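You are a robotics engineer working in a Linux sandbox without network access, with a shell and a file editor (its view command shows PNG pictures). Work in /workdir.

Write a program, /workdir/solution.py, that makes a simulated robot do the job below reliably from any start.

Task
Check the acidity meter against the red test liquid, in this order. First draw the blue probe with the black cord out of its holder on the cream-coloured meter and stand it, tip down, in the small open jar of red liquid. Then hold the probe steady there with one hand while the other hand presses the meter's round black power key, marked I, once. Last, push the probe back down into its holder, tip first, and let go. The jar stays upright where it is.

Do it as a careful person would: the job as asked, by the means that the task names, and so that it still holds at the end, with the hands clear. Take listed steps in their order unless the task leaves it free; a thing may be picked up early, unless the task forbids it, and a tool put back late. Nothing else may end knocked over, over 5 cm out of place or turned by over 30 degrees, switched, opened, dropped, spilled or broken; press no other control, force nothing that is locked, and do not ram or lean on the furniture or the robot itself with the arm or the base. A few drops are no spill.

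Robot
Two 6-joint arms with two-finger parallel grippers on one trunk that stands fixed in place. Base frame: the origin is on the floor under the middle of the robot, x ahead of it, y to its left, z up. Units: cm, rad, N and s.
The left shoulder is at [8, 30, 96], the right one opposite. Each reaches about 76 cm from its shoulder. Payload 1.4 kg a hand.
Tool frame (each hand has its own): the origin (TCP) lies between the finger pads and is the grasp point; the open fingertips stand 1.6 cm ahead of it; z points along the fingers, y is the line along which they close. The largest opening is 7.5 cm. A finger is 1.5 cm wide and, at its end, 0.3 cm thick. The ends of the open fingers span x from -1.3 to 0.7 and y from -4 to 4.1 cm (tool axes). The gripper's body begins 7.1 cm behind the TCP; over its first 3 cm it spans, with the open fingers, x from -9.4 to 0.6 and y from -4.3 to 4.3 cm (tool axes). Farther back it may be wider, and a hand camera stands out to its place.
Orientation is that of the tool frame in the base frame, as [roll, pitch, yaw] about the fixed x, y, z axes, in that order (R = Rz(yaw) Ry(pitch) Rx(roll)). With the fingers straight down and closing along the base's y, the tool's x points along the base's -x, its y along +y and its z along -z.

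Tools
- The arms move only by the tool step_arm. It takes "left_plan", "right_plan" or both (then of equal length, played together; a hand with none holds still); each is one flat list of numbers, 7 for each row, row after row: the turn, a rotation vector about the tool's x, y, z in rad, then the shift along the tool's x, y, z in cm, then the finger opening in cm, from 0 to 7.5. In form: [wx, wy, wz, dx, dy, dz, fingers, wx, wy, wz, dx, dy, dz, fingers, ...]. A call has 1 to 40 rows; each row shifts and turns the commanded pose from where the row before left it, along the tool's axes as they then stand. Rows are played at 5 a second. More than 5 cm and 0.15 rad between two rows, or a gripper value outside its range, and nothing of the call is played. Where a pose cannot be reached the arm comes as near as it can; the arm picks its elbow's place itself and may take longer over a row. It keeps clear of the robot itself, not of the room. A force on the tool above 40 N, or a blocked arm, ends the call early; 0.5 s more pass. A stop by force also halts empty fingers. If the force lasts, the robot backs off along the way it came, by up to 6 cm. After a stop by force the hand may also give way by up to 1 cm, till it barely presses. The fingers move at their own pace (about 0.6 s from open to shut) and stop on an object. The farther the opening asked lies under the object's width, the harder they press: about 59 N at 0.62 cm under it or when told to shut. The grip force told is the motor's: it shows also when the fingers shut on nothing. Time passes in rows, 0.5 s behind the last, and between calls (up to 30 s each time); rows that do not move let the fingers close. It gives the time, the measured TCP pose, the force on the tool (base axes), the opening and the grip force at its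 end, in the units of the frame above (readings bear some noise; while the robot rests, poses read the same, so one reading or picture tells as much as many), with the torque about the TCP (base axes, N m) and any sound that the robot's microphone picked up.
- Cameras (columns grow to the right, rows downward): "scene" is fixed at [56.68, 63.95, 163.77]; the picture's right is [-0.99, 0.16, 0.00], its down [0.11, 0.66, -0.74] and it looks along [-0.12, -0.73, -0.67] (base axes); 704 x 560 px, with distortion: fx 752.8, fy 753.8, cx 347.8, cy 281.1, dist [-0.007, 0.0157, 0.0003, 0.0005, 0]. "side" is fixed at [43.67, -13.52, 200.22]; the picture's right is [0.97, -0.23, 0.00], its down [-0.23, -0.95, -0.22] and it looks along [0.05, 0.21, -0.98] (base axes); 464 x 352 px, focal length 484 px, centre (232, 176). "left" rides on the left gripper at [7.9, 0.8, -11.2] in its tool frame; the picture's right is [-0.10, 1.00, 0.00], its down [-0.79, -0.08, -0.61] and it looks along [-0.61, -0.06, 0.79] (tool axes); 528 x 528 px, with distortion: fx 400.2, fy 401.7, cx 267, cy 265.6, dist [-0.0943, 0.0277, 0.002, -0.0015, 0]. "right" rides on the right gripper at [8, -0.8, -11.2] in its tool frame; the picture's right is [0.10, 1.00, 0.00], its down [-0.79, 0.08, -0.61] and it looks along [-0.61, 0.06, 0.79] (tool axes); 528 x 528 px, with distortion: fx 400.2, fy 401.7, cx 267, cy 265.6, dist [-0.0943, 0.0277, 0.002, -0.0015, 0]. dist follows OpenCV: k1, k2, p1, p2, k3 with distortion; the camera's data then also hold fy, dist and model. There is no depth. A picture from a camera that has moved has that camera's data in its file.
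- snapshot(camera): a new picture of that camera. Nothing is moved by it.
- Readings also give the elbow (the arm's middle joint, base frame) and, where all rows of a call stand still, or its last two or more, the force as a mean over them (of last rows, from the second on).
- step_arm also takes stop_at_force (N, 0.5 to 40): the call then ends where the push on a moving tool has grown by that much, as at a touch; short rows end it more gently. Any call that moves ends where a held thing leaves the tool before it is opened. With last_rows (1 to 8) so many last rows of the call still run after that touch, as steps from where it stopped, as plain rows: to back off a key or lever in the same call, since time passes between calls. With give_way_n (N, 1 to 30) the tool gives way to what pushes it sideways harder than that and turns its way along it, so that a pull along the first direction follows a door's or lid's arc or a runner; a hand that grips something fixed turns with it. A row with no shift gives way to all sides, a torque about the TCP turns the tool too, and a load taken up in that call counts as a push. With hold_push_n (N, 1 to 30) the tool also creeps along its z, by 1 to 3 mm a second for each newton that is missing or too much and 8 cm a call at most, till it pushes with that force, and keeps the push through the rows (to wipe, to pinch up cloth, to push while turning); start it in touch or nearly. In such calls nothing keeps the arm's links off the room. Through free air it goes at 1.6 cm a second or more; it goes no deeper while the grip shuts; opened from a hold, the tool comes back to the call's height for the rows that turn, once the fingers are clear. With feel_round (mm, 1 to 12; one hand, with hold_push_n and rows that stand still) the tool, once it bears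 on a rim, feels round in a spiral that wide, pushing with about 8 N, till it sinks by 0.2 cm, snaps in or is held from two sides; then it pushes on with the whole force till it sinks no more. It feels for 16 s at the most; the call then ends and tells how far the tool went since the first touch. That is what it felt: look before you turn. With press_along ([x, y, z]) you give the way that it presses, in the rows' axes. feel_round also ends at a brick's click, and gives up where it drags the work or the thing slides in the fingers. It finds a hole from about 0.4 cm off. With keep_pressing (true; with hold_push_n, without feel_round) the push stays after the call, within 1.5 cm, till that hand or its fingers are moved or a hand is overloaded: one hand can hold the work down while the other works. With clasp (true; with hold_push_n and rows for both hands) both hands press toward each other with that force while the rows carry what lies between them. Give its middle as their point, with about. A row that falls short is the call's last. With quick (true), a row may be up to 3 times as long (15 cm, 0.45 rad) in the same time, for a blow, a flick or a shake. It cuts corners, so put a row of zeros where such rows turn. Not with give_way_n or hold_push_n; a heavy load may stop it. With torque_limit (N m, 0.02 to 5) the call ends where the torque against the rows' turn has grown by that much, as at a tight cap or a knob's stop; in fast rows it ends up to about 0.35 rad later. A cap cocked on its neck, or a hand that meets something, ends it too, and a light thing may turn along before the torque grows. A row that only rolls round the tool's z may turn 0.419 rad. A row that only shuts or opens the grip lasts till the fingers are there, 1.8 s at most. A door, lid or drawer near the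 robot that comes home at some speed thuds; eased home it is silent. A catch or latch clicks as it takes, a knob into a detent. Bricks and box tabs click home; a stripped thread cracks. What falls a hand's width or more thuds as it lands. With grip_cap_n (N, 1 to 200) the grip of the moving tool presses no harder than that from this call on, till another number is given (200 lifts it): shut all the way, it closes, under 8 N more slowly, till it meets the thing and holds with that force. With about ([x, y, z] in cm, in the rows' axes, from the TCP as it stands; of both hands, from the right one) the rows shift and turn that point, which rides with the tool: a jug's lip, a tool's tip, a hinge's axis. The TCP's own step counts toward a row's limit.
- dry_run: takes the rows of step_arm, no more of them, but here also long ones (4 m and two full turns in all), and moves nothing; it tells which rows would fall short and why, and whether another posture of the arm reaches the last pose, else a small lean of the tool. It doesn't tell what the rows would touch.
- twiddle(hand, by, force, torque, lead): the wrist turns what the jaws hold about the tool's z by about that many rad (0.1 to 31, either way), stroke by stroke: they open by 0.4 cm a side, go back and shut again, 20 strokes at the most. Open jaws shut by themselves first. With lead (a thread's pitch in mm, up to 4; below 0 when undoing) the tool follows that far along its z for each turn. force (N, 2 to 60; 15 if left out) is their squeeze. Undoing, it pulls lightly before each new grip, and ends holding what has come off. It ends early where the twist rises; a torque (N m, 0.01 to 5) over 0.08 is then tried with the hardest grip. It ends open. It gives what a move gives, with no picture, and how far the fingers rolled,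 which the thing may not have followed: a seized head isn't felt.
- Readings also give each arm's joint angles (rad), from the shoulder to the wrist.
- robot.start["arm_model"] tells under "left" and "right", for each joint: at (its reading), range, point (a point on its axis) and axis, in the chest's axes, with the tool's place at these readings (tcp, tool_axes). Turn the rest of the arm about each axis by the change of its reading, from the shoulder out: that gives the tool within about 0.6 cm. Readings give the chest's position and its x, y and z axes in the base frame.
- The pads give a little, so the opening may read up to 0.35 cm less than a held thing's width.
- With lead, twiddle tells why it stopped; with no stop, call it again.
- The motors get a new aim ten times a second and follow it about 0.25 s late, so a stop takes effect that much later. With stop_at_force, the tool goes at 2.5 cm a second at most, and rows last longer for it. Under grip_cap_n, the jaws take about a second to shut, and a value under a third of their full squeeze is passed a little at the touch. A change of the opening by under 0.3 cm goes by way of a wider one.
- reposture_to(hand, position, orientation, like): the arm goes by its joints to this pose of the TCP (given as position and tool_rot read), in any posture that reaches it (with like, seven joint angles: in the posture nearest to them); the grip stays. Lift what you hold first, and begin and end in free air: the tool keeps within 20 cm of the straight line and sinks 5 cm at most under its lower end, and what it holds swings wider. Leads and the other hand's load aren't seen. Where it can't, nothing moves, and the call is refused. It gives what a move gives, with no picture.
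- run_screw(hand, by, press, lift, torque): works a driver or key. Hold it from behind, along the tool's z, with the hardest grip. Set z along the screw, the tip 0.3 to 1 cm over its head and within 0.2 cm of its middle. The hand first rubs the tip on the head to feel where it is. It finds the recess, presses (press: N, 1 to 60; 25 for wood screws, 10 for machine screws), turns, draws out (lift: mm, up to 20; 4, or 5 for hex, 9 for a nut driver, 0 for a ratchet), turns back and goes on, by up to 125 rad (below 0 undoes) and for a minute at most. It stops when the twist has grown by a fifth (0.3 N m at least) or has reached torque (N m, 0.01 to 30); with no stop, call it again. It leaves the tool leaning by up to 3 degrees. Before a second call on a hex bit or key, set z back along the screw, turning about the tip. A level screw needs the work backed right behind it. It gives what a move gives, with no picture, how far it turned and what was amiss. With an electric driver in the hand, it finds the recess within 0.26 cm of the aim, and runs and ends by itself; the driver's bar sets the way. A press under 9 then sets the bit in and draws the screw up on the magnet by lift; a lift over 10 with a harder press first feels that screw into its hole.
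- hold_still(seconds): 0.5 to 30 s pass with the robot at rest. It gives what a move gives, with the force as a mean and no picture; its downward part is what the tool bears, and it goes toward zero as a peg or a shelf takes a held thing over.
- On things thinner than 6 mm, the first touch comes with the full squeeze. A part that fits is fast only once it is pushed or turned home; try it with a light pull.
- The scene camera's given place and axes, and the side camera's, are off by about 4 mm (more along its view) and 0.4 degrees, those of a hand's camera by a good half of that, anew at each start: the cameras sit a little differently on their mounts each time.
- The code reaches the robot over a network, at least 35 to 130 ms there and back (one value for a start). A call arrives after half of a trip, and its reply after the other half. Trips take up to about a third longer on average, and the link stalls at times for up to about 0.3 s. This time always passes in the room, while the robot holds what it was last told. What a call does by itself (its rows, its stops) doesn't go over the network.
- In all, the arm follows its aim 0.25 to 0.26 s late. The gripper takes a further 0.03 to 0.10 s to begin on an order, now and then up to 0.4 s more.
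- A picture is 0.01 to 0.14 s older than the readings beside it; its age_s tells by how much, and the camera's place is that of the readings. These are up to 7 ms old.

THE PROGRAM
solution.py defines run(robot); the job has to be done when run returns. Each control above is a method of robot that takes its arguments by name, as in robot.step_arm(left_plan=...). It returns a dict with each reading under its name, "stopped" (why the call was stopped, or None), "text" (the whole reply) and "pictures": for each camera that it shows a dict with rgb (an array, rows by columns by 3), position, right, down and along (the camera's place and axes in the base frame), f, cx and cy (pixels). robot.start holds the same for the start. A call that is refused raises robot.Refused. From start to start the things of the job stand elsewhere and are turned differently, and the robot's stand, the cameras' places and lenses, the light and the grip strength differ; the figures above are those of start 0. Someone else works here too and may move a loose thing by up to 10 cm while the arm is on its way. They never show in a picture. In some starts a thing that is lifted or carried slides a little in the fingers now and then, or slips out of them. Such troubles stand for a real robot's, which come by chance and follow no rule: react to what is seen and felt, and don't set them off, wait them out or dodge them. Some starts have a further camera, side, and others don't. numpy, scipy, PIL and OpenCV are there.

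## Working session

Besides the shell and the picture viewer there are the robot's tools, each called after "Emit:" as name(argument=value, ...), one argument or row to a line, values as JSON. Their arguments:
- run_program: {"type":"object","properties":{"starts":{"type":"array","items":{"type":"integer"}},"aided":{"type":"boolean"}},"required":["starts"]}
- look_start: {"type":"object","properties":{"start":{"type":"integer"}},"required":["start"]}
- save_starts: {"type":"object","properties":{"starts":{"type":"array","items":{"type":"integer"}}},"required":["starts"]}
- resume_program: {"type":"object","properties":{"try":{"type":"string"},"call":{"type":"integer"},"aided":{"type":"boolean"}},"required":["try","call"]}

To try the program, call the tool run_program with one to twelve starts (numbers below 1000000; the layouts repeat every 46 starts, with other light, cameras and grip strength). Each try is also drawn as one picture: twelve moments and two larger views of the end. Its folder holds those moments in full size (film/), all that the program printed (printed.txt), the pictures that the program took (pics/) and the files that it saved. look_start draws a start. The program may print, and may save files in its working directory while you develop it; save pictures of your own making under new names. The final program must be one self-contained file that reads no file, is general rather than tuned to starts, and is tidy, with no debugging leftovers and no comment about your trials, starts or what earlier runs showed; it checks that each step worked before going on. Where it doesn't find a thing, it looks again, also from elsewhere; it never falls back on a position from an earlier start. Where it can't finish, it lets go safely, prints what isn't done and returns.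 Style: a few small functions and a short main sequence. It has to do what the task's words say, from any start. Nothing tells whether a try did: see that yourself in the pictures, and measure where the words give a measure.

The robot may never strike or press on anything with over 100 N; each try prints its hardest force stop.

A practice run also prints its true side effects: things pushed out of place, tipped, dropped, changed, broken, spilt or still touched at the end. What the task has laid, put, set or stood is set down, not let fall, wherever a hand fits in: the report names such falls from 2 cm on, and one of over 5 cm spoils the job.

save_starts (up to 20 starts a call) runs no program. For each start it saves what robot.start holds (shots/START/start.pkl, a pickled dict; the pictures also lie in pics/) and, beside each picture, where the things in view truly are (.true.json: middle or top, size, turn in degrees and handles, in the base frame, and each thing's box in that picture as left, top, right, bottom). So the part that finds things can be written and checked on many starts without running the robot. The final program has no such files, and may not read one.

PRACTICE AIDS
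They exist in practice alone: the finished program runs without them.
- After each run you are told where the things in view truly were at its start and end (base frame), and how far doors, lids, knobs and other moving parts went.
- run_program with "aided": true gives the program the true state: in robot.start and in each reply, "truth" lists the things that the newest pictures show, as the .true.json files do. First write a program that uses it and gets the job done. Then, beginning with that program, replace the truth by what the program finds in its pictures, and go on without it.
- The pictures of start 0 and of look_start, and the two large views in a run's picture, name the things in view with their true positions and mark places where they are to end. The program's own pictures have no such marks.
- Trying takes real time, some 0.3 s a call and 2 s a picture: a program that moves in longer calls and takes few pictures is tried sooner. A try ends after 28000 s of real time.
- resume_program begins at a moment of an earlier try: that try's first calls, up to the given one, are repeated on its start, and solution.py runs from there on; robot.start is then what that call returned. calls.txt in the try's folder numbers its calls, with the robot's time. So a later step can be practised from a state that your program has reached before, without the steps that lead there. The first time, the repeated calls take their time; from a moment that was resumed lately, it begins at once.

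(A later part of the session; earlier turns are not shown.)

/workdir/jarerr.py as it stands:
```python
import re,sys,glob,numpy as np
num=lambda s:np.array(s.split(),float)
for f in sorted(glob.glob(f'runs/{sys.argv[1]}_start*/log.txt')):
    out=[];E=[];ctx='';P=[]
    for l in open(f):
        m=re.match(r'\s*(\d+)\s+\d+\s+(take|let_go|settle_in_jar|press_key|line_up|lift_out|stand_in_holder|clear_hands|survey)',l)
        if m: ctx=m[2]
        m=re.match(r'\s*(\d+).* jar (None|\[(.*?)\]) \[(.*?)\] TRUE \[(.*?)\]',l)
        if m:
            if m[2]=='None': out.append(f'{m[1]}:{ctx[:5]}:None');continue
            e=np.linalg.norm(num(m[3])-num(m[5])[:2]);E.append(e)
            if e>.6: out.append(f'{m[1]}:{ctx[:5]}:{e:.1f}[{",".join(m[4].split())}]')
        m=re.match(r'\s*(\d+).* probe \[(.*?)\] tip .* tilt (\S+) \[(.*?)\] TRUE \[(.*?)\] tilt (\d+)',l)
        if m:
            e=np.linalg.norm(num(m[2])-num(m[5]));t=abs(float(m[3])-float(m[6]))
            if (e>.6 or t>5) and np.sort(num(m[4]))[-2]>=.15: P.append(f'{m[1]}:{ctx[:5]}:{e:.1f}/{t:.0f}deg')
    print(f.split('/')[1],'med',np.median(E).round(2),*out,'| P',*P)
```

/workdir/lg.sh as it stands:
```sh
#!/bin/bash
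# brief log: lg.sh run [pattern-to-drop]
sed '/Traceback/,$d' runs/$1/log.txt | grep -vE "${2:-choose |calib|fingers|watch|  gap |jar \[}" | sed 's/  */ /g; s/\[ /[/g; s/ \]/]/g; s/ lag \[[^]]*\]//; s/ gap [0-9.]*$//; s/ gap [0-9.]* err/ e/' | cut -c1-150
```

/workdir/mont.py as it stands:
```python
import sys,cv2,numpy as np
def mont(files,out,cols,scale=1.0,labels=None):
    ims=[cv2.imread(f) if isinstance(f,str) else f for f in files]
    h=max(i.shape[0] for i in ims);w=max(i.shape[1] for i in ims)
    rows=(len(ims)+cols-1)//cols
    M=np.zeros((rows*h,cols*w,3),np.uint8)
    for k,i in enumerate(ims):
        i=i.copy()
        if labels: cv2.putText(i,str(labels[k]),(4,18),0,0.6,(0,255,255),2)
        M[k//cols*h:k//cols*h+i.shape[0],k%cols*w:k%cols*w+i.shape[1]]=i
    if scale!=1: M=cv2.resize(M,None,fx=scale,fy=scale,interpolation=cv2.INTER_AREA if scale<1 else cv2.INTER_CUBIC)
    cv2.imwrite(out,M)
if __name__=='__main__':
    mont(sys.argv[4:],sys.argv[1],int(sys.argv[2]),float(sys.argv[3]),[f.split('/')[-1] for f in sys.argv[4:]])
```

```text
truly, at the end (base frame, cm): meter probe middle [68.5, -12.6, 98.5], turned -92.0 degrees; red buffer jar middle [40.0, -13.8, 93.7], turned 42.0 degrees; meter power key middle [64.5, -17.5, 93.4], slid to -0.0 (shut 0.0, open 0.2); probe holder top [68.5, -12.3, 90.9], turned -89.0 degrees; white screw cap middle [45.0, 40.0, 97.1], turned -90.0 degrees; sample jar middle [45.0, 40.0, 93.7], turned -90.0 degrees; yellow screw cap middle [47.0, 30.0, 97.1], turned -90.0 degrees; yellow buffer jar middle [47.0, 30.0, 93.7], turned -90.0 degrees; green test lead middle [53.6, -56.7, 109.5]; tube clamp lever middle [37.4, -68.5, 101.0], turned to -0.0 degrees (shut 0.0, open 70.0); pump direction switch middle [41.3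, -69.5, 103.9], turned to 0.0 degrees (shut -25.0, open 25.0); pump inlet tube middle [36.5, -67.2, 93.3]; tube connector middle [34.7, -67.9, 90.7], turned -52.0 degrees; counter zero key middle [60.0, -44.2, 98.3], slid to -0.0 (shut 0.0, open 0.2); green banana plug middle [62.7, -40.2, 102.5], turned -90.0 degrees; current knob middle [59.1, -43.0, 93.6], turned to 0.0 degrees (shut 0.0, open 270.0)
truly, parts that move: meter power key slides from 0 (shut) to 2 (open) mm: -0 at the start, -0 to 0.6 on the way, -0 at the end; tube clamp lever turns from 0 (shut) to 70 (open) degrees: -0 at the start, -0 to -0 on the way, -0 at the end; pump speed knob turns from 0 (shut) to 270 (open) degrees: 135 at the start, 135 to 135 on the way, 135 at the end; current knob turns from 0 (shut) to 270 (open) degrees: 0 at the start, 0 to 0 on the way, 0 at the end; supply power switch turns from -12 (shut) to 12 (open) degrees: -12 at the start, -12 to -12 on the way, -12 at the end; calibration key slides from 0 (shut) to 2 (open) mm: -0 at the start, -0 to -0 on the way, -0 at the end; dial turns from 0 (shut) to 355 (open) degrees: 0 at the start, 0 to 0 on the way, 0 at the end; output key slides from 0 (shut) to 2 (open) mm: -0 at the start, -0 to -0 on the way, -0 at the end
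cleared 158

start 108: the program ran to its end; ended at 324 s after 165 calls; force stops 0; side effects: none; picture: runs/027_start108/film.png
truly, at the start (base frame, cm): meter probe middle [73.5, -7.4, 98.5], turned -90.0 degrees; red buffer jar middle [42.7, -8.9, 93.7], turned -56.0 degrees; meter power key middle [69.5, -12.5, 93.4], slid to -0.0 (shut 0.0, open 0.2); probe holder top [73.5, -7.4, 90.9], turned -90.0 degrees; yellow buffer jar middle [52.0, 35.0, 93.7], turned -90.0 degrees; red screw cap middle [47.0, 14.0, 90.7], turned -90.0 degrees; yellow screw cap middle [52.0, 35.0, 97.1], turned -90.0 degrees; sample jar middle [50.0, 45.0, 93.7], turned -90.0 degrees; white screw cap middle [50.0, 45.0, 97.1], turned -90.0 degrees; thumb nut middle [64.5, 25.0, 93.3], turned -90.0 degrees; supply power switch middle [64.8, -28.8, 93.5], turned to -12.0 degrees (shut -12.0, open 12.0); current knob middle [64.1, -38.0, 93.6], turned to 0.0 degrees (shut 0.0, open 270.0); thumb nut middle [64.5, 17.0, 93.3], turned -90.0 degrees; bench scale tare button middle [66.1, 42.6, 91.9], slid to -0.0 (shut 0.0, open 0.2); tube clamp lever middle [42.4, -63.5, 101.0], turned to -0.0 degrees (shut 0.0, open 70.0); salt-crusted titanium electrode middle [67.7, 33.8, 90.0], turned -98.0 degrees
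truly, at the end (base frame, cm): meter probe middle [73.7, -7.5, 98.5], turned -94.0 degrees; red buffer jar middle [42.7, -8.9, 93.7], turned -56.0 degrees; meter power key middle [69.5, -12.5, 93.4], slid to -0.0 (shut 0.0, open 0.2); probe holder top [73.5, -7.4, 90.9], turned -90.0 degrees; white screw cap middle [50.0, 45.0, 97.1], turned -90.0 degrees; tube clamp lever middle [42.4, -63.5, 101.0], turned to -0.0 degrees (shut 0.0, open 70.0); yellow screw cap middle [52.0, 35.0, 97.1], turned -90.0 degrees; sample jar middle [50.0, 45.0, 93.7], turned -90.0 degrees; pump direction switch middle [46.3, -64.5, 103.9], turned to 0.0 degrees (shut -25.0, open 25.0); pump inlet tube middle [41.5, -62.2, 93.3]; yellow buffer jar middle [52.0, 35.0, 93.7], turned -90.0 degrees; tube connector middle [39.7, -62.9, 90.7], turned -52.0 degrees; green test lead middle [58.6, -51.7, 109.5]; pump track shoe middle [43.4, -69.5, 99.5], slid to -0.0 (shut 0.0, open 0.6); green crocodile clip middle [48.8, -70.4, 118.7], turned -90.0 degrees; pump rotor middle [43.7, -69.4, 96.2], turned to 0.0 degrees (shut 0.0, open 360.0)
truly, parts that move: meter power key slides from 0 (shut) to 2 (open) mm: -0 at the start, -0 to 0.7 on the way, -0 at the end; supply power switch turns from -12 (shut) to 12 (open) degrees: -12 at the start, -12 to -12 on the way, -12 at the end; current knob turns from 0 (shut) to 270 (open) degrees: 0 at the start, 0 to 0 on the way, 0 at the end; bench scale tare button slides from 0 (shut) to 2 (open) mm: -0 at the start, -0 to -0 on the way, -0 at the end; tube clamp lever turns from 0 (shut) to 70 (open) degrees: -0 at the start, -0 to -0 on the way, -0 at the end; calibration key slides from 0 (shut) to 2 (open) mm: -0 at the start, -0 to -0 on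 the way, -0 at the end; dial turns from 0 (shut) to 355 (open) degrees: 0 at the start, 0 to 0 on the way, 0 at the end; output key slides from 0 (shut) to 2 (open) mm: -0 at the start, -0 to -0 on the way, -0 at the end
no side
EXC IndexError('index -2 is out of bounds for axis 0 with size 1')

start 110: the program ran to its end; ended at 274 s after 165 calls; force stops 0; side effects: none; picture: runs/027_start110/film.png
truly, at the start (base frame, cm): meter probe middle [68.5, -12.4, 98.5], turned -90.0 degrees; red buffer jar middle [45.6, -16.8, 93.7], turned -116.0 degrees; meter power key middle [64.5, -17.5, 93.4], slid to -0.0 (shut 0.0, open 0.2); probe holder top [68.5, -12.4, 90.9], turned -90.0 degrees; yellow screw cap middle [47.0, 30.0, 97.1], turned -90.0 degrees; white screw cap middle [45.0, 40.0, 97.1], turned -90.0 degrees; yellow buffer jar middle [47.0, 30.0, 93.7], turned -90.0 degrees; sample jar middle [45.0, 40.0, 93.7], turned -90.0 degrees; tube clamp lever middle [37.4, -68.5, 101.0], turned to -0.0 degrees (shut 0.0, open 70.0); red screw cap middle [42.0, 9.0, 90.7], turned -90.0 degrees; green test lead middle [53.6, -56.7, 109.5]; thumb nut middle [59.5, 20.0, 93.3], turned -90.0 degrees; bench scale tare button middle [61.1, 37.6, 91.9], slid to -0.0 (shut 0.0, open 0.2); peristaltic pump middle [46.4, -72.0, 98.2], turned -73.0 degrees; thumb nut middle [59.5, 12.0, 93.3], turned -90.0 degrees; salt-crusted titanium electrode middle [62.7, 28.8, 90.0], turned -98.0 degrees
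truly, at the end (base frame, cm): meter probe middle [68.7, -12.3, 98.5], turned -86.0 degrees; red buffer jar middle [45.6, -16.8, 93.7], turned -115.0 degrees; meter power key middle [64.5, -17.4, 93.4], slid to -0.0 (shut 0.0, open 0.2); probe holder top [68.5, -12.2, 90.9], turned -89.0 degrees; white screw cap middle [45.0, 40.0, 97.1], turned -90.0 degrees; sample jar middle [45.0, 40.0, 93.7], turned -90.0 degrees; yellow screw cap middle [47.0, 30.0, 97.1], turned -90.0 degrees; yellow buffer jar middle [47.0, 30.0, 93.7], turned -90.0 degrees; green test lead middle [53.6, -56.7, 109.5]; tube clamp lever middle [37.4, -68.5, 101.0], turned to -0.0 degrees (shut 0.0, open 70.0); pump direction switch middle [41.3, -69.5, 103.9], turned to 0.0 degrees (shut -25.0, open 25.0); pump inlet tube middle [36.5, -67.2, 93.3]; tube connector middle [34.7, -67.9, 90.7], turned -52.0 degrees; counter zero key middle [60.0, -44.2, 98.3], slid to -0.0 (shut 0.0, open 0.2); green banana plug middle [62.7, -40.2, 102.5], turned -90.0 degrees; current knob middle [59.1, -43.0, 93.6], turned to 0.0 degrees (shut 0.0, open 270.0)
truly, parts that move: meter power key slides from 0 (shut) to 2 (open) mm: -0 at the start, -0 to 0.6 on the way, -0 at the end; tube clamp lever turns from 0 (shut) to 70 (open) degrees: -0 at the start, -0 to -0 on the way, -0 at the end; bench scale tare button slides from 0 (shut) to 2 (open) mm: -0 at the start, -0 to -0 on the way, -0 at the end; current knob turns from 0 (shut) to 270 (open) degrees: 0 at the start, 0 to 0 on the way, 0 at the end; pump speed knob turns from 0 (shut) to 270 (open) degrees: 135 at the start, 135 to 135 on the way, 135 at the end; supply power switch turns from -12 (shut) to 12 (open) degrees: -12 at the start, -12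 to -12 on the way, -12 at the end; calibration key slides from 0 (shut) to 2 (open) mm: -0 at the start, -0 to -0 on the way, -0 at the end; dial turns from 0 (shut) to 355 (open) degrees: 0 at the start, 0 to 0 on the way, 0 at the end
cleared 165

start 111: the program ran to its end; ended at 273 s after 145 calls; force stops 0; side effects: none; picture: runs/027_start111/film.png
truly, at the start (base frame, cm): meter probe middle [68.5, 7.6, 98.5], turned -90.0 degrees; red buffer jar middle [54.7, 15.1, 93.7], turned 174.0 degrees; meter power key middle [64.5, 2.5, 93.4], slid to -0.0 (shut 0.0, open 0.2); probe holder top [68.5, 7.6, 90.9], turned -90.0 degrees; tube clamp lever middle [37.4, -48.5, 101.0], turned to -0.0 degrees (shut 0.0, open 70.0); pump inlet tube middle [36.5, -47.2, 93.3]; red screw cap middle [42.0, 29.0, 90.7], turned -90.0 degrees; tube connector middle [34.7, -47.9, 90.7], turned -52.0 degrees; pump track shoe middle [38.4, -54.5, 99.5], slid to -0.0 (shut 0.0, open 0.6); pump direction switch middle [41.3, -49.5, 103.9], turned to 0.0 degrees (shut -25.0, open 25.0); pump rotor middle [38.7, -54.4, 96.2], turned to 0.0 degrees (shut 0.0, open 360.0); feed tube middle [32.4, -62.0, 94.7]; cell feed line middle [39.4, -61.7, 102.2]; flow cell middle [40.1, -59.7, 114.3], turned -90.0 degrees; peristaltic pump middle [46.4, -52.0, 98.2], turned -73.0 degrees; yellow screw cap middle [47.0, 50.0, 97.1], turned -90.0 degrees
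truly, at the end (base frame, cm): meter probe middle [68.4, 7.8, 98.5], turned -93.0 degrees; red buffer jar middle [54.7, 15.1, 93.7], turned 174.0 degrees; meter power key middle [64.5, 2.6, 93.4], slid to -0.0 (shut 0.0, open 0.2); probe holder top [68.5, 7.7, 90.9], turned -90.0 degrees; tube clamp lever middle [37.4, -48.5, 101.0], turned to -0.0 degrees (shut 0.0, open 70.0); pump direction switch middle [41.3, -49.5, 103.9], turned to 0.0 degrees (shut -25.0, open 25.0); green crocodile clip middle [43.8, -55.4, 118.7], turned -90.0 degrees; pump track shoe middle [38.4, -54.5, 99.5], slid to -0.0 (shut 0.0, open 0.6); flow cell middle [40.1, -59.7, 114.3], turned -90.0 degrees; pump inlet tube middle [36.5, -47.2, 93.3]; tube connector middle [34.7, -47.9, 90.7], turned -52.0 degrees; pump rotor middle [38.7, -54.4, 96.2], turned to 0.0 degrees (shut 0.0, open 360.0); pump speed knob middle [43.8, -56.6, 104.1], turned to 135.0 degrees (shut 0.0, open 270.0); cell feed line middle [39.4, -61.7, 102.2]; tube connector middle [35.7, -67.7, 106.9], turned 160.0 degrees; green test lead middle [53.6, -36.7, 109.5]
truly, parts that move: meter power key slides from 0 (shut) to 2 (open) mm: -0 at the start, -0 to 0.6 on the way, -0 at the end; tube clamp lever turns from 0 (shut) to 70 (open) degrees: -0 at the start, -0 to -0 on the way, -0 at the end; pump track shoe slides from 0 (shut) to 6 (open) mm: -0 at the start, -0 to -0 on the way, -0 at the end; pump direction switch turns from -25 (shut) to 25 (open) degrees: 0 at the start, 0 to 0 on the way, 0 at the end; pump rotor turns from 0 (shut) to 360 (open) degrees: 0 at the start, 0 to 0 on the way, 0 at the end; calibration key slides from 0 (shut) to 2 (open) mm: -0 at the start, -0 to -0 on the way, -0 at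 the end; dial turns from 0 (shut) to 355 (open) degrees: 0 at the start, 0 to 0 on the way, 0 at the end; supply power switch turns from -12 (shut) to 12 (open) degrees: -12 at the start, -12 to -12 on the way, -12 at the end
cleared 145

start 112: the program ran to its end; ended at 334 s after 188 calls; force stops 0; side effects: none; picture: runs/027_start112/film.png
truly, at the start (base frame, cm): meter probe middle [68.5, -2.4, 98.5], turned -90.0 degrees; red buffer jar middle [43.9, -3.7, 93.7], turned -119.0 degrees; meter power key middle [64.5, -7.5, 93.4], slid to -0.0 (shut 0.0, open 0.2); probe holder top [68.5, -2.4, 90.9], turned -90.0 degrees; tube clamp lever middle [37.4, -58.5, 101.0], turned to -0.0 degrees (shut 0.0, open 70.0); yellow screw cap middle [47.0, 40.0, 97.1], turned -90.0 degrees; red screw cap middle [42.0, 19.0, 90.7], turned -90.0 degrees; tube connector middle [34.7, -57.9, 90.7], turned -52.0 degrees; yellow buffer jar middle [47.0, 40.0, 93.7], turned -90.0 degrees; pump direction switch middle [41.3, -59.5, 103.9], turned to 0.0 degrees (shut -25.0, open 25.0); pump rotor middle [38.7, -64.4, 96.2], turned to 0.0 degrees (shut 0.0, open 360.0); white screw cap middle [45.0, 50.0, 97.1], turned -90.0 degrees; sample jar middle [45.0, 50.0, 93.7], turned -90.0 degrees; pump speed knob middle [43.8, -66.6, 104.1], turned to 135.0 degrees (shut 0.0, open 270.0); peristaltic pump middle [46.4, -62.0, 98.2], turned -73.0 degrees; feed tube middle [32.4, -72.0, 94.7]
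truly, at the end (base frame, cm): meter probe middle [68.3, -2.2, 98.5], turned -94.0 degrees; red buffer jar middle [43.9, -3.7, 93.7], turned -119.0 degrees; meter power key middle [64.5, -7.5, 93.4], slid to -0.0 (shut 0.0, open 0.2); probe holder top [68.4, -2.4, 90.9], turned -90.0 degrees; tube clamp lever middle [37.4, -58.5, 101.0], turned to -0.0 degrees (shut 0.0, open 70.0); pump direction switch middle [41.3, -59.5, 103.9], turned to 0.0 degrees (shut -25.0, open 25.0); yellow screw cap middle [47.0, 40.0, 97.1], turned -90.0 degrees; white screw cap middle [45.0, 50.0, 97.1], turned -90.0 degrees; pump inlet tube middle [36.5, -57.2, 93.3]; green test lead middle [53.6, -46.7, 109.5]; yellow buffer jar middle [47.0, 40.0, 93.7], turned -90.0 degrees; sample jar middle [45.0, 50.0, 93.7], turned -90.0 degrees; tube connector middle [34.7, -57.9, 90.7], turned -52.0 degrees; pump track shoe middle [38.4, -64.5, 99.5], slid to -0.0 (shut 0.0, open 0.6); pump rotor middle [38.7, -64.4, 96.2], turned to 0.0 degrees (shut 0.0, open 360.0); flow cell middle [40.1, -69.7, 114.3], turned -90.0 degrees
truly, parts that move: meter power key slides from 0 (shut) to 2 (open) mm: -0 at the start, -0 to 0.6 on the way, -0 at the end; tube clamp lever turns from 0 (shut) to 70 (open) degrees: -0 at the start, -0 to -0 on the way, -0 at the end; pump direction switch turns from -25 (shut) to 25 (open) degrees: 0 at the start, 0 to 0 on the way, 0 at the end; pump rotor turns from 0 (shut) to 360 (open) degrees: 0 at the start, 0 to 0 on the way, 0 at the end; pump speed knob turns from 0 (shut) to 270 (open) degrees: 135 at the start, 135 to 135 on the way, 135 at the end; calibration key slides from 0 (shut) to 2 (open) mm: -0 at the start, -0 to -0 on the way, -0 at the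 end; dial turns from 0 (shut) to 355 (open) degrees: 0 at the start, 0 to 0 on the way, 0 at the end; supply power switch turns from -12 (shut) to 12 (open) degrees: -12 at the start, -12 to -12 on the way, -12 at the end
cleared 188

start 113: the program ran to its end; ended at 257 s after 126 calls; force stops 0; side effects: none; picture: runs/027_start113/film.png
truly, at the start (base frame, cm): meter probe middle [68.5, -2.4, 98.5], turned -90.0 degrees; red buffer jar middle [54.0, 6.4, 93.7], turned 45.0 degrees; meter power key middle [64.5, -7.5, 93.4], slid to -0.0 (shut 0.0, open 0.2); probe holder top [68.5, -2.4, 90.9], turned -90.0 degrees; tube clamp lever middle [37.4, -58.5, 101.0], turned to -0.0 degrees (shut 0.0, open 70.0); red screw cap middle [42.0, 19.0, 90.7], turned -90.0 degrees; yellow screw cap middle [47.0, 40.0, 97.1], turned -90.0 degrees; tube connector middle [34.7, -57.9, 90.7], turned -52.0 degrees; yellow buffer jar middle [47.0, 40.0, 93.7], turned -90.0 degrees; pump rotor middle [38.7, -64.4, 96.2], turned to 0.0 degrees (shut 0.0, open 360.0); white screw cap middle [45.0, 50.0, 97.1], turned -90.0 degrees; sample jar middle [45.0, 50.0, 93.7], turned -90.0 degrees; feed tube middle [32.4, -72.0, 94.7]; peristaltic pump middle [46.4, -62.0, 98.2], turned -73.0 degrees; green test lead middle [53.6, -46.7, 109.5]; thumb nut middle [59.5, 30.0, 93.3], turned -90.0 degrees
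truly, at the end (base frame, cm): meter probe middle [68.6, -2.5, 98.5], turned -87.0 degrees; red buffer jar middle [54.0, 6.4, 93.7], turned 45.0 degrees; meter power key middle [64.5, -7.5, 93.4], slid to -0.0 (shut 0.0, open 0.2); probe holder top [68.5, -2.4, 90.9], turned -90.0 degrees; tube clamp lever middle [37.4, -58.5, 101.0], turned to -0.0 degrees (shut 0.0, open 70.0); pump direction switch middle [41.3, -59.5, 103.9], turned to 0.0 degrees (shut -25.0, open 25.0); yellow screw cap middle [47.0, 40.0, 97.1], turned -90.0 degrees; pump inlet tube middle [36.5, -57.2, 93.3]; green test lead middle [53.6, -46.7, 109.5]; yellow buffer jar middle [47.0, 40.0, 93.7], turned -90.0 degrees; tube connector middle [34.7, -57.9, 90.7], turned -52.0 degrees; green crocodile clip middle [43.8, -65.4, 118.7], turned -90.0 degrees; pump track shoe middle [38.4, -64.5, 99.5], slid to -0.0 (shut 0.0, open 0.6); pump rotor middle [38.7, -64.4, 96.2], turned to 0.0 degrees (shut 0.0, open 360.0); flow cell middle [40.1, -69.7, 114.3], turned -90.0 degrees; pump speed knob middle [43.8, -66.6, 104.1], turned to 135.0 degrees (shut 0.0, open 270.0)
truly, parts that move: meter power key slides from 0 (shut) to 2 (open) mm: -0 at the start, -0 to 0.6 on the way, -0 at the end; tube clamp lever turns from 0 (shut) to 70 (open) degrees: -0 at the start, -0 to -0 on the way, -0 at the end; pump rotor turns from 0 (shut) to 360 (open) degrees: 0 at the start, 0 to 0 on the way, 0 at the end; calibration key slides from 0 (shut) to 2 (open) mm: -0 at the start, -0 to -0 on the way, -0 at the end; dial turns from 0 (shut) to 355 (open) degrees: 0 at the start, 0 to 0 on the way, 0 at the end; supply power switch turns from -12 (shut) to 12 (open) degrees: -12 at the start, -12 to -12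 on the way, -12 at the end; output key slides from 0 (shut) to 2 (open) mm: -0 at the start, -0 to -0 on the way, -0 at the end; current knob turns from 0 (shut) to 270 (open) degrees: 0 at the start, 0 to 0 on the way, 0 at the end
no side
EXC IndexError('index -2 is out of bounds for axis 0 with size 1')

start 114: the program ran to its end; ended at 321 s after 163 calls; force stops 0; side effects: none; picture: runs/027_start114/film.png
truly, at the start (base frame, cm): meter probe middle [73.5, -2.4, 98.5], turned -90.0 degrees; red buffer jar middle [44.3, 5.5, 93.7], turned 125.0 degrees; meter power key middle [69.5, -7.5, 93.4], slid to -0.0 (shut 0.0, open 0.2); probe holder top [73.5, -2.4, 90.9], turned -90.0 degrees; red screw cap middle [47.0, 19.0, 90.7], turned -90.0 degrees; yellow buffer jar middle [52.0, 40.0, 93.7], turned -90.0 degrees; yellow screw cap middle [52.0, 40.0, 97.1], turned -90.0 degrees; sample jar middle [50.0, 50.0, 93.7], turned -90.0 degrees; white screw cap middle [50.0, 50.0, 97.1], turned -90.0 degrees; tube clamp lever middle [42.4, -58.5, 101.0], turned to -0.0 degrees (shut 0.0, open 70.0); current knob middle [64.1, -33.0, 93.6], turned to 0.0 degrees (shut 0.0, open 270.0); thumb nut middle [64.5, 30.0, 93.3], turned -90.0 degrees; thumb nut middle [64.5, 22.0, 93.3], turned -90.0 degrees; supply power switch middle [64.8, -23.8, 93.5], turned to -12.0 degrees (shut -12.0, open 12.0); stained titanium electrode middle [66.6, 26.0, 92.2], turned -90.0 degrees; spare cell block middle [68.5, 26.0, 91.9], turned -90.0 degrees
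truly, at the end (base frame, cm): meter probe middle [73.8, -2.2, 98.5], turned -120.0 degrees; red buffer jar middle [44.3, 5.5, 93.7], turned 125.0 degrees; meter power key middle [69.7, -7.0, 93.4], slid to -0.0 (shut 0.0, open 0.2); probe holder top [73.9, -2.1, 90.9], turned -93.0 degrees; calibration key middle [69.4, -12.0, 93.4], slid to -0.0 (shut 0.0, open 0.2); supply power switch middle [64.8, -23.8, 93.5], turned to -12.0 degrees (shut -12.0, open 12.0); yellow screw cap middle [52.0, 40.0, 97.1], turned -90.0 degrees; white screw cap middle [50.0, 50.0, 97.1], turned -90.0 degrees; green banana plug middle [67.7, -30.2, 102.5], turned -90.0 degrees; yellow buffer jar middle [52.0, 40.0, 93.7], turned -90.0 degrees; acidity meter middle [73.6, -7.7, 94.0], turned -93.0 degrees; sample jar middle [50.0, 50.0, 93.7], turned -90.0 degrees; yellow banana plug middle [69.5, -34.0, 102.5], turned -90.0 degrees; current knob middle [64.1, -33.0, 93.6], turned to 0.0 degrees (shut 0.0, open 270.0); current supply middle [73.6, -29.0, 95.8], turned -90.0 degrees; probe cord middle [79.9, -2.7, 94.3]
truly, parts that move: meter power key slides from 0 (shut) to 2 (open) mm: -0 at the start, -0 to 0.6 on the way, -0 at the end; tube clamp lever turns from 0 (shut) to 70 (open) degrees: -0 at the start, -0 to -0 on the way, -0 at the end; current knob turns from 0 (shut) to 270 (open) degrees: 0 at the start, 0 to 0 on the way, 0 at the end; supply power switch turns from -12 (shut) to 12 (open) degrees: -12 at the start, -12 to -12 on the way, -12 at the end; calibration key slides from 0 (shut) to 2 (open) mm: -0 at the start, -0 to -0 on the way, -0 at the end; dial turns from 0 (shut) to 355 (open) degrees: 0 at the start, 0 to 0 on the way, 0 at the end; output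 key slides from 0 (shut) to 2 (open) mm: -0 at the start, -0 to -0 on the way, -0 at the end; counter zero key slides from 0 (shut) to 2 (open) mm: -0 at the start, -0 to -0 on the way, -0 at the end
no side

start 115: the program ran to its end; ended at 288 s after 154 calls; force stops 0; side effects: none; picture: runs/027_start115/film.png
truly, at the start (base frame, cm): meter probe middle [73.5, -7.4, 98.5], turned -90.0 degrees; red buffer jar middle [44.2, 5.1, 93.7], turned -156.0 degrees; meter power key middle [69.5, -12.5, 93.4], slid to -0.0 (shut 0.0, open 0.2); probe holder top [73.5, -7.4, 90.9], turned -90.0 degrees; yellow buffer jar middle [52.0, 35.0, 93.7], turned -90.0 degrees; red screw cap middle [47.0, 14.0, 90.7], turned -90.0 degrees; yellow screw cap middle [52.0, 35.0, 97.1], turned -90.0 degrees; sample jar middle [50.0, 45.0, 93.7], turned -90.0 degrees; white screw cap middle [50.0, 45.0, 97.1], turned -90.0 degrees; supply power switch middle [64.8, -28.8, 93.5], turned to -12.0 degrees (shut -12.0, open 12.0); thumb nut middle [64.5, 25.0, 93.3], turned -90.0 degrees; current knob middle [64.1, -38.0, 93.6], turned to 0.0 degrees (shut 0.0, open 270.0); output key middle [65.0, -32.4, 93.6], slid to -0.0 (shut 0.0, open 0.2); thumb nut middle [64.5, 17.0, 93.3], turned -90.0 degrees; counter zero key middle [65.0, -39.2, 98.3], slid to -0.0 (shut 0.0, open 0.2); bench scale tare button middle [66.1, 42.6, 91.9], slid to -0.0 (shut 0.0, open 0.2)
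truly, at the end (base frame, cm): meter probe middle [73.5, -7.2, 98.5], turned -93.0 degrees; red buffer jar middle [44.2, 5.1, 93.7], turned -156.0 degrees; meter power key middle [69.5, -12.5, 93.4], slid to -0.0 (shut 0.0, open 0.2); probe holder top [73.4, -7.3, 90.9], turned -89.0 degrees; white screw cap middle [50.0, 45.0, 97.1], turned -90.0 degrees; tube clamp lever middle [42.4, -63.5, 101.0], turned to -0.0 degrees (shut 0.0, open 70.0); yellow screw cap middle [52.0, 35.0, 97.1], turned -90.0 degrees; sample jar middle [50.0, 45.0, 93.7], turned -90.0 degrees; pump direction switch middle [46.3, -64.5, 103.9], turned to 0.0 degrees (shut -25.0, open 25.0); pump inlet tube middle [41.5, -62.2, 93.3]; yellow buffer jar middle [52.0, 35.0, 93.7], turned -90.0 degrees; tube connector middle [39.7, -62.9, 90.7], turned -52.0 degrees; green test lead middle [58.6, -51.7, 109.5]; pump track shoe middle [43.4, -69.5, 99.5], slid to -0.0 (shut 0.0, open 0.6); pump rotor middle [43.7, -69.4, 96.2], turned to 0.0 degrees (shut 0.0, open 360.0); flow cell middle [45.1, -74.7, 114.3], turned -90.0 degrees
truly, parts that move: meter power key slides from 0 (shut) to 2 (open) mm: -0 at the start, -0 to 0.8 on the way, -0 at the end; supply power switch turns from -12 (shut) to 12 (open) degrees: -12 at the start, -12 to -12 on the way, -12 at the end; current knob turns from 0 (shut) to 270 (open) degrees: 0 at the start, 0 to 0 on the way, 0 at the end; output key slides from 0 (shut) to 2 (open) mm: -0 at the start, -0 to -0 on the way, -0 at the end; counter zero key slides from 0 (shut) to 2 (open) mm: -0 at the start, -0 to -0 on the way, -0 at the end; bench scale tare button slides from 0 (shut) to 2 (open) mm: -0 at the start, -0 to -0 on the way, -0 at the end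; calibration key slides from 0 (shut) to 2 (open) mm: -0 at the start, -0 to -0 on the way, -0 at the end; dial turns from 0 (shut) to 355 (open) degrees: 0 at the start, 0 to 0 on the way, 0 at the end
cleared 154

start 116: the program ran to its end; ended at 281 s after 135 calls; force stops 0; side effects: none; picture: runs/027_start116/film.png
truly, at the start (base frame, cm): meter probe middle [68.5, 7.6, 98.5], turned -90.0 degrees; red buffer jar middle [38.7, 14.9, 93.7], turned -79.0 degrees; meter power key middle [64.5, 2.5, 93.4], slid to -0.0 (shut 0.0, open 0.2); probe holder top [68.5, 7.6, 90.9], turned -90.0 degrees; tube clamp lever middle [37.4, -48.5, 101.0], turned to -0.0 degrees (shut 0.0, open 70.0); pump inlet tube middle [36.5, -47.2, 93.3]; red screw cap middle [42.0, 29.0, 90.7], turned -90.0 degrees; tube connector middle [34.7, -47.9, 90.7], turned -52.0 degrees; pump track shoe middle [38.4, -54.5, 99.5], slid to -0.0 (shut 0.0, open 0.6); pump direction switch middle [41.3, -49.5, 103.9], turned to 0.0 degrees (shut -25.0, open 25.0); pump rotor middle [38.7, -54.4, 96.2], turned to 0.0 degrees (shut 0.0, open 360.0); feed tube middle [32.4, -62.0, 94.7]; cell feed line middle [39.4, -61.7, 102.2]; pump speed knob middle [43.8, -56.6, 104.1], turned to 135.0 degrees (shut 0.0, open 270.0); flow cell middle [40.1, -59.7, 114.3], turned -90.0 degrees; peristaltic pump middle [46.4, -52.0, 98.2], turned -73.0 degrees
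truly, at the end (base frame, cm): meter probe middle [68.7, 7.8, 98.5], turned -91.0 degrees; red buffer jar middle [38.7, 14.9, 93.7], turned -79.0 degrees; meter power key middle [64.6, 2.6, 93.4], slid to -0.0 (shut 0.0, open 0.2); probe holder top [68.5, 7.7, 90.9], turned -90.0 degrees; tube clamp lever middle [37.4, -48.5, 101.0], turned to -0.0 degrees (shut 0.0, open 70.0); pump direction switch middle [41.3, -49.5, 103.9], turned to 0.0 degrees (shut -25.0, open 25.0); green crocodile clip middle [43.8, -55.4, 118.7], turned -90.0 degrees; pump track shoe middle [38.4, -54.5, 99.5], slid to -0.0 (shut 0.0, open 0.6); flow cell middle [40.1, -59.7, 114.3], turned -90.0 degrees; pump inlet tube middle [36.5, -47.2, 93.3]; tube connector middle [34.7, -47.9, 90.7], turned -52.0 degrees; pump rotor middle [38.7, -54.4, 96.2], turned to 0.0 degrees (shut 0.0, open 360.0); pump speed knob middle [43.8, -56.6, 104.1], turned to 135.0 degrees (shut 0.0, open 270.0); cell feed line middle [39.4, -61.7, 102.2]; green test lead middle [53.6, -36.7, 109.5]; tube connector middle [35.7, -67.7, 106.9], turned 160.0 degrees
truly, parts that move: meter power key slides from 0 (shut) to 2 (open) mm: -0 at the start, -0 to 0.6 on the way, -0 at the end; tube clamp lever turns from 0 (shut) to 70 (open) degrees: -0 at the start, -0 to -0 on the way, -0 at the end; pump track shoe slides from 0 (shut) to 6 (open) mm: -0 at the start, -0 to -0 on the way, -0 at the end; pump direction switch turns from -25 (shut) to 25 (open) degrees: 0 at the start, 0 to 0 on the way, 0 at the end; pump rotor turns from 0 (shut) to 360 (open) degrees: 0 at the start, 0 to 0 on the way, 0 at the end; pump speed knob turns from 0 (shut) to 270 (open) degrees: 135 at the start, 135 to 135 on the way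, 135 at the end; calibration key slides from 0 (shut) to 2 (open) mm: -0 at the start, -0 to -0 on the way, -0 at the end; dial turns from 0 (shut) to 355 (open) degrees: 0 at the start, 0 to 0 on the way, 0 at the end
no side
EXC IndexError('index -2 is out of bounds for axis 0 with size 1')
```

```bash
cd /workdir; python jarerr.py 027; grep -c TROUBLE runs/027_start*/log.txt | tr '\n' ' ' | sed 's/runs.027_start//g; s/.log.txt//g'; echo; ./lg.sh 027_start103 "calib|fingers|watch|  gap " | tail -16; echo; ./lg.sh 027_start114 "calib|fingers|choose l|choose r|jar \[|find_jar" | tail -32
```

```text
027_start103 med 0.09 | P 53:settl:0.8/2deg
027_start105 med 0.14 | P
027_start107 med 0.06 | P
027_start108 med 0.28 | P
027_start110 med 0.05 | P
027_start111 med 0.09 | P
027_start112 med 0.09 | P 110:lift_:0.6/0deg 141:line_:0.9/2deg
027_start113 med 0.12 | P
027_start114 med 0.26 | P 97:line_:2.9/0deg 108:line_:3.0/0deg 119:line_:2.9/1deg 130:line_:2.8/0deg 138:line_:2.9/0deg 143:line_:2.9/1deg
027_start115 med 0.22 65:settl:1.3[0.,0.67,0.06,0.28] 111:lift_:1.1[0.,0.53,0.06,0.53] | P 65:settl:0.7/3deg 146:line_:0.6/4deg
027_start116 med 0.14 | P 41:line_:0.9/0deg
027_start99 med 0.15 | P
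103:6 105:4 107:0 108:2 110:2 111:0 112:6 113:0 114:2 115:4 116:10 99:1 
 59 135 choose r [0.26 -0. 1.17 -0.05 0.01] cost 0.2 gap 6.1 spare 5.9
 60 141 follow r [-22.84 -3.71 17.34] [37. 46. -2.] e [0.03 -0.03 -0.1]
 63 141 TROUBLE find_jar the jar is not to be seen [0. 0.11 0.]
 63 141 probe [0.18 0.06 8.59] tip [-0.11 -0.2 1.1] tilt 3.0 [0. 0.08 0.] TRUE [-13.6 4.4 7.9] tilt 0
 63 141 probe [-13.55 4.48 7.97] tip [-13.4 4.45 0.47] tilt 1.1 [0.56 0.58 0.1] TRUE [-13.6 4.4 7.9] tilt 0
 63 141 take left
 64 145 choose l [-0.07 -0.02 0.01] cost 0.2 gap 3.2 spare 11.9
 65 150 follow l [-18.77 8.11 13.5] [-35. 7. 1.] e [-0.02 0.02 -0.04]
 68 150 jar [-13.48 4.39] [0. 0.42 0.53] TRUE [-13.4 4.5 3.7] tilt 0
 68 150 probe [0.01 0.05 8.44] tip [0.09 0.2 0.94] tilt 1.3 [0.15 0. 0.] TRUE [-13.6 4.4 7.9] tilt 0
 68 150 probe [-13.45 4.51 7.81] tip [-12.98 4.8 0.33] tilt 4.2 [0.1 0.5 0.] TRUE [-13.6 4.4 7.9] tilt 0
 68 150 TROUBLE take the probe is not to be seen 
 68 150 clear_hands
 69 156 follow r [-49.46 -32.22 24.84] [-17. 59. 3.] e [-0.01 0.08 -0.03]
 70 164 follow l [-49.79 47.61 24.89] [19. 59. 4.] e [-0.01 -0.05 0.34]
 71 164 jar [-13.47 4.46] [0.69] TRUE [-13.4 4.5 3.7] tilt 0

135 270 steer l [3, 4] [-0.52 0.06 10.39] [-19. 0. 1.]
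138 270 probe [-0.85 0.15 17.96] tip [-0.55 0.27 10.47] tilt 2.5 [0.04 0.71 0.67] TRUE [-0.7 0.2 15.1] tilt 2
138 270 held [0.32 0.78 9.66] pitch 2
139 273 steer l [1] [-0.65 0.24 9.15] [-19. 2. 1.]
140 274 steer l [3, 4] [-0.52 0.13 8.49] [-19. 2. 2.]
143 274 probe [-0.66 -0.03 15.86] tip [-0.55 0.25 8.36] tilt 2.3 [0.02 0.6 0.65] TRUE [-0.6 0.1 13.] tilt 1
143 274 held [0.39 0.84 9.75] pitch 2
144 277 steer l [3, 4] [-0.52 0.13 9.44] [-19. 1. 1.]
145 278 steer l [1] [-0.39 0.04 10.1] [-19. 0. 1.]
146 280 steer l [1] [-0.64 0.25 5.91] [-19. 4. 2.]
147 282 steer l [1] [-0.47 0.11 8.41] [-19. 2. 1.]
148 283 steer l [1] [-0.62 0.19 6.79] [-19. 3. 2.]
149 284 steer l [1] [-0.54 0.14 6.85] [-19. 3. 2.]
150 286 steer l [1] [-0.51 0.12 6.42] [-19. 3. 2.]
153 286 probe [-0.41 0.05 10.99] tip [-0.62 0.3 3.5] tilt 2.5 [0.56 0.69 0.65] TRUE [-0.4 0. 11.] tilt 2
153 286 held [0.34 0.61 12.62] pitch 1
155 299 follow l [-0.36 0.09 0.89] [-18. 4. 1.] e [0.74 -0.42 -0.09]
158 299 probe [0.25 0.09 8.48] tip [0.1 0.31 0.99] tilt 2.0 [0.33 0.44 0.46] TRUE [0.3 -0.2 8.5] tilt 2
158 299 held [0.35 0.38 12.52] pitch 2
158 299 clear_hands
159 302 gap l 1.44
159 302 let_go left
160 304 gap l 4.54
161 311 follow l [-1.36 0.69 16.57] [-18. 8. 2.] e [2.21 -0.81 -2.47]
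162 320 TEXT stops so far: 1
162 320 TEXT stopped in row 40 (left hand): the arm was blocked; the commanded pose is now the measured one
162 320 TROUBLE follow the left arm was stopped: stopped in row 40 (left hand): the arm was blocked; the commanded pose is now the measured one 
162 320 clear_hands
163 321 TEXT left hand out of reach, approached as far as the arm can: row 1 (row 1: joint 3, 4 at its end (1 is at the shoulder); short by 0.4 cm and
163 321 TEXT stops so far: 1
163 321 TROUBLE follow the left arm was stopped: out of reach 
163 321 put_back
```

```bash
cd /workdir; ls runs/027_start114/film; ls runs/027_start114/pics | grep png | tail -8 | tr '\n' ' '; python - <<'E'
import cv2,glob
from mont import mont
R='/workdir/runs/027_start114/'
P=sorted(glob.glob(R+'pics/*.png'))
F=sorted(glob.glob(R+'film/*.png'))
sc=[p for p in P if 'scene' in p]; ri=[p for p in P if 'right' in p]; le=[p for p in P if 'left' in p]
mont([cv2.imread(ri[-1]),cv2.imread(le[-1]),cv2.imread(sc[-1])[:528,:528]],'/workdir/m.png',3,0.8)
E
```

```text
00_0s.png
01_12s.png
02_32s.png
03_67s.png
04_91s.png
05_114s.png
06_134s.png
07_161s.png
08_192s.png
09_247s.png
10_274s.png
11_321s.png
166_left.png 167_right.png 175_scene.png 176_left.png 177_right.png 180_scene.png 181_left.png 182_right.png 
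```

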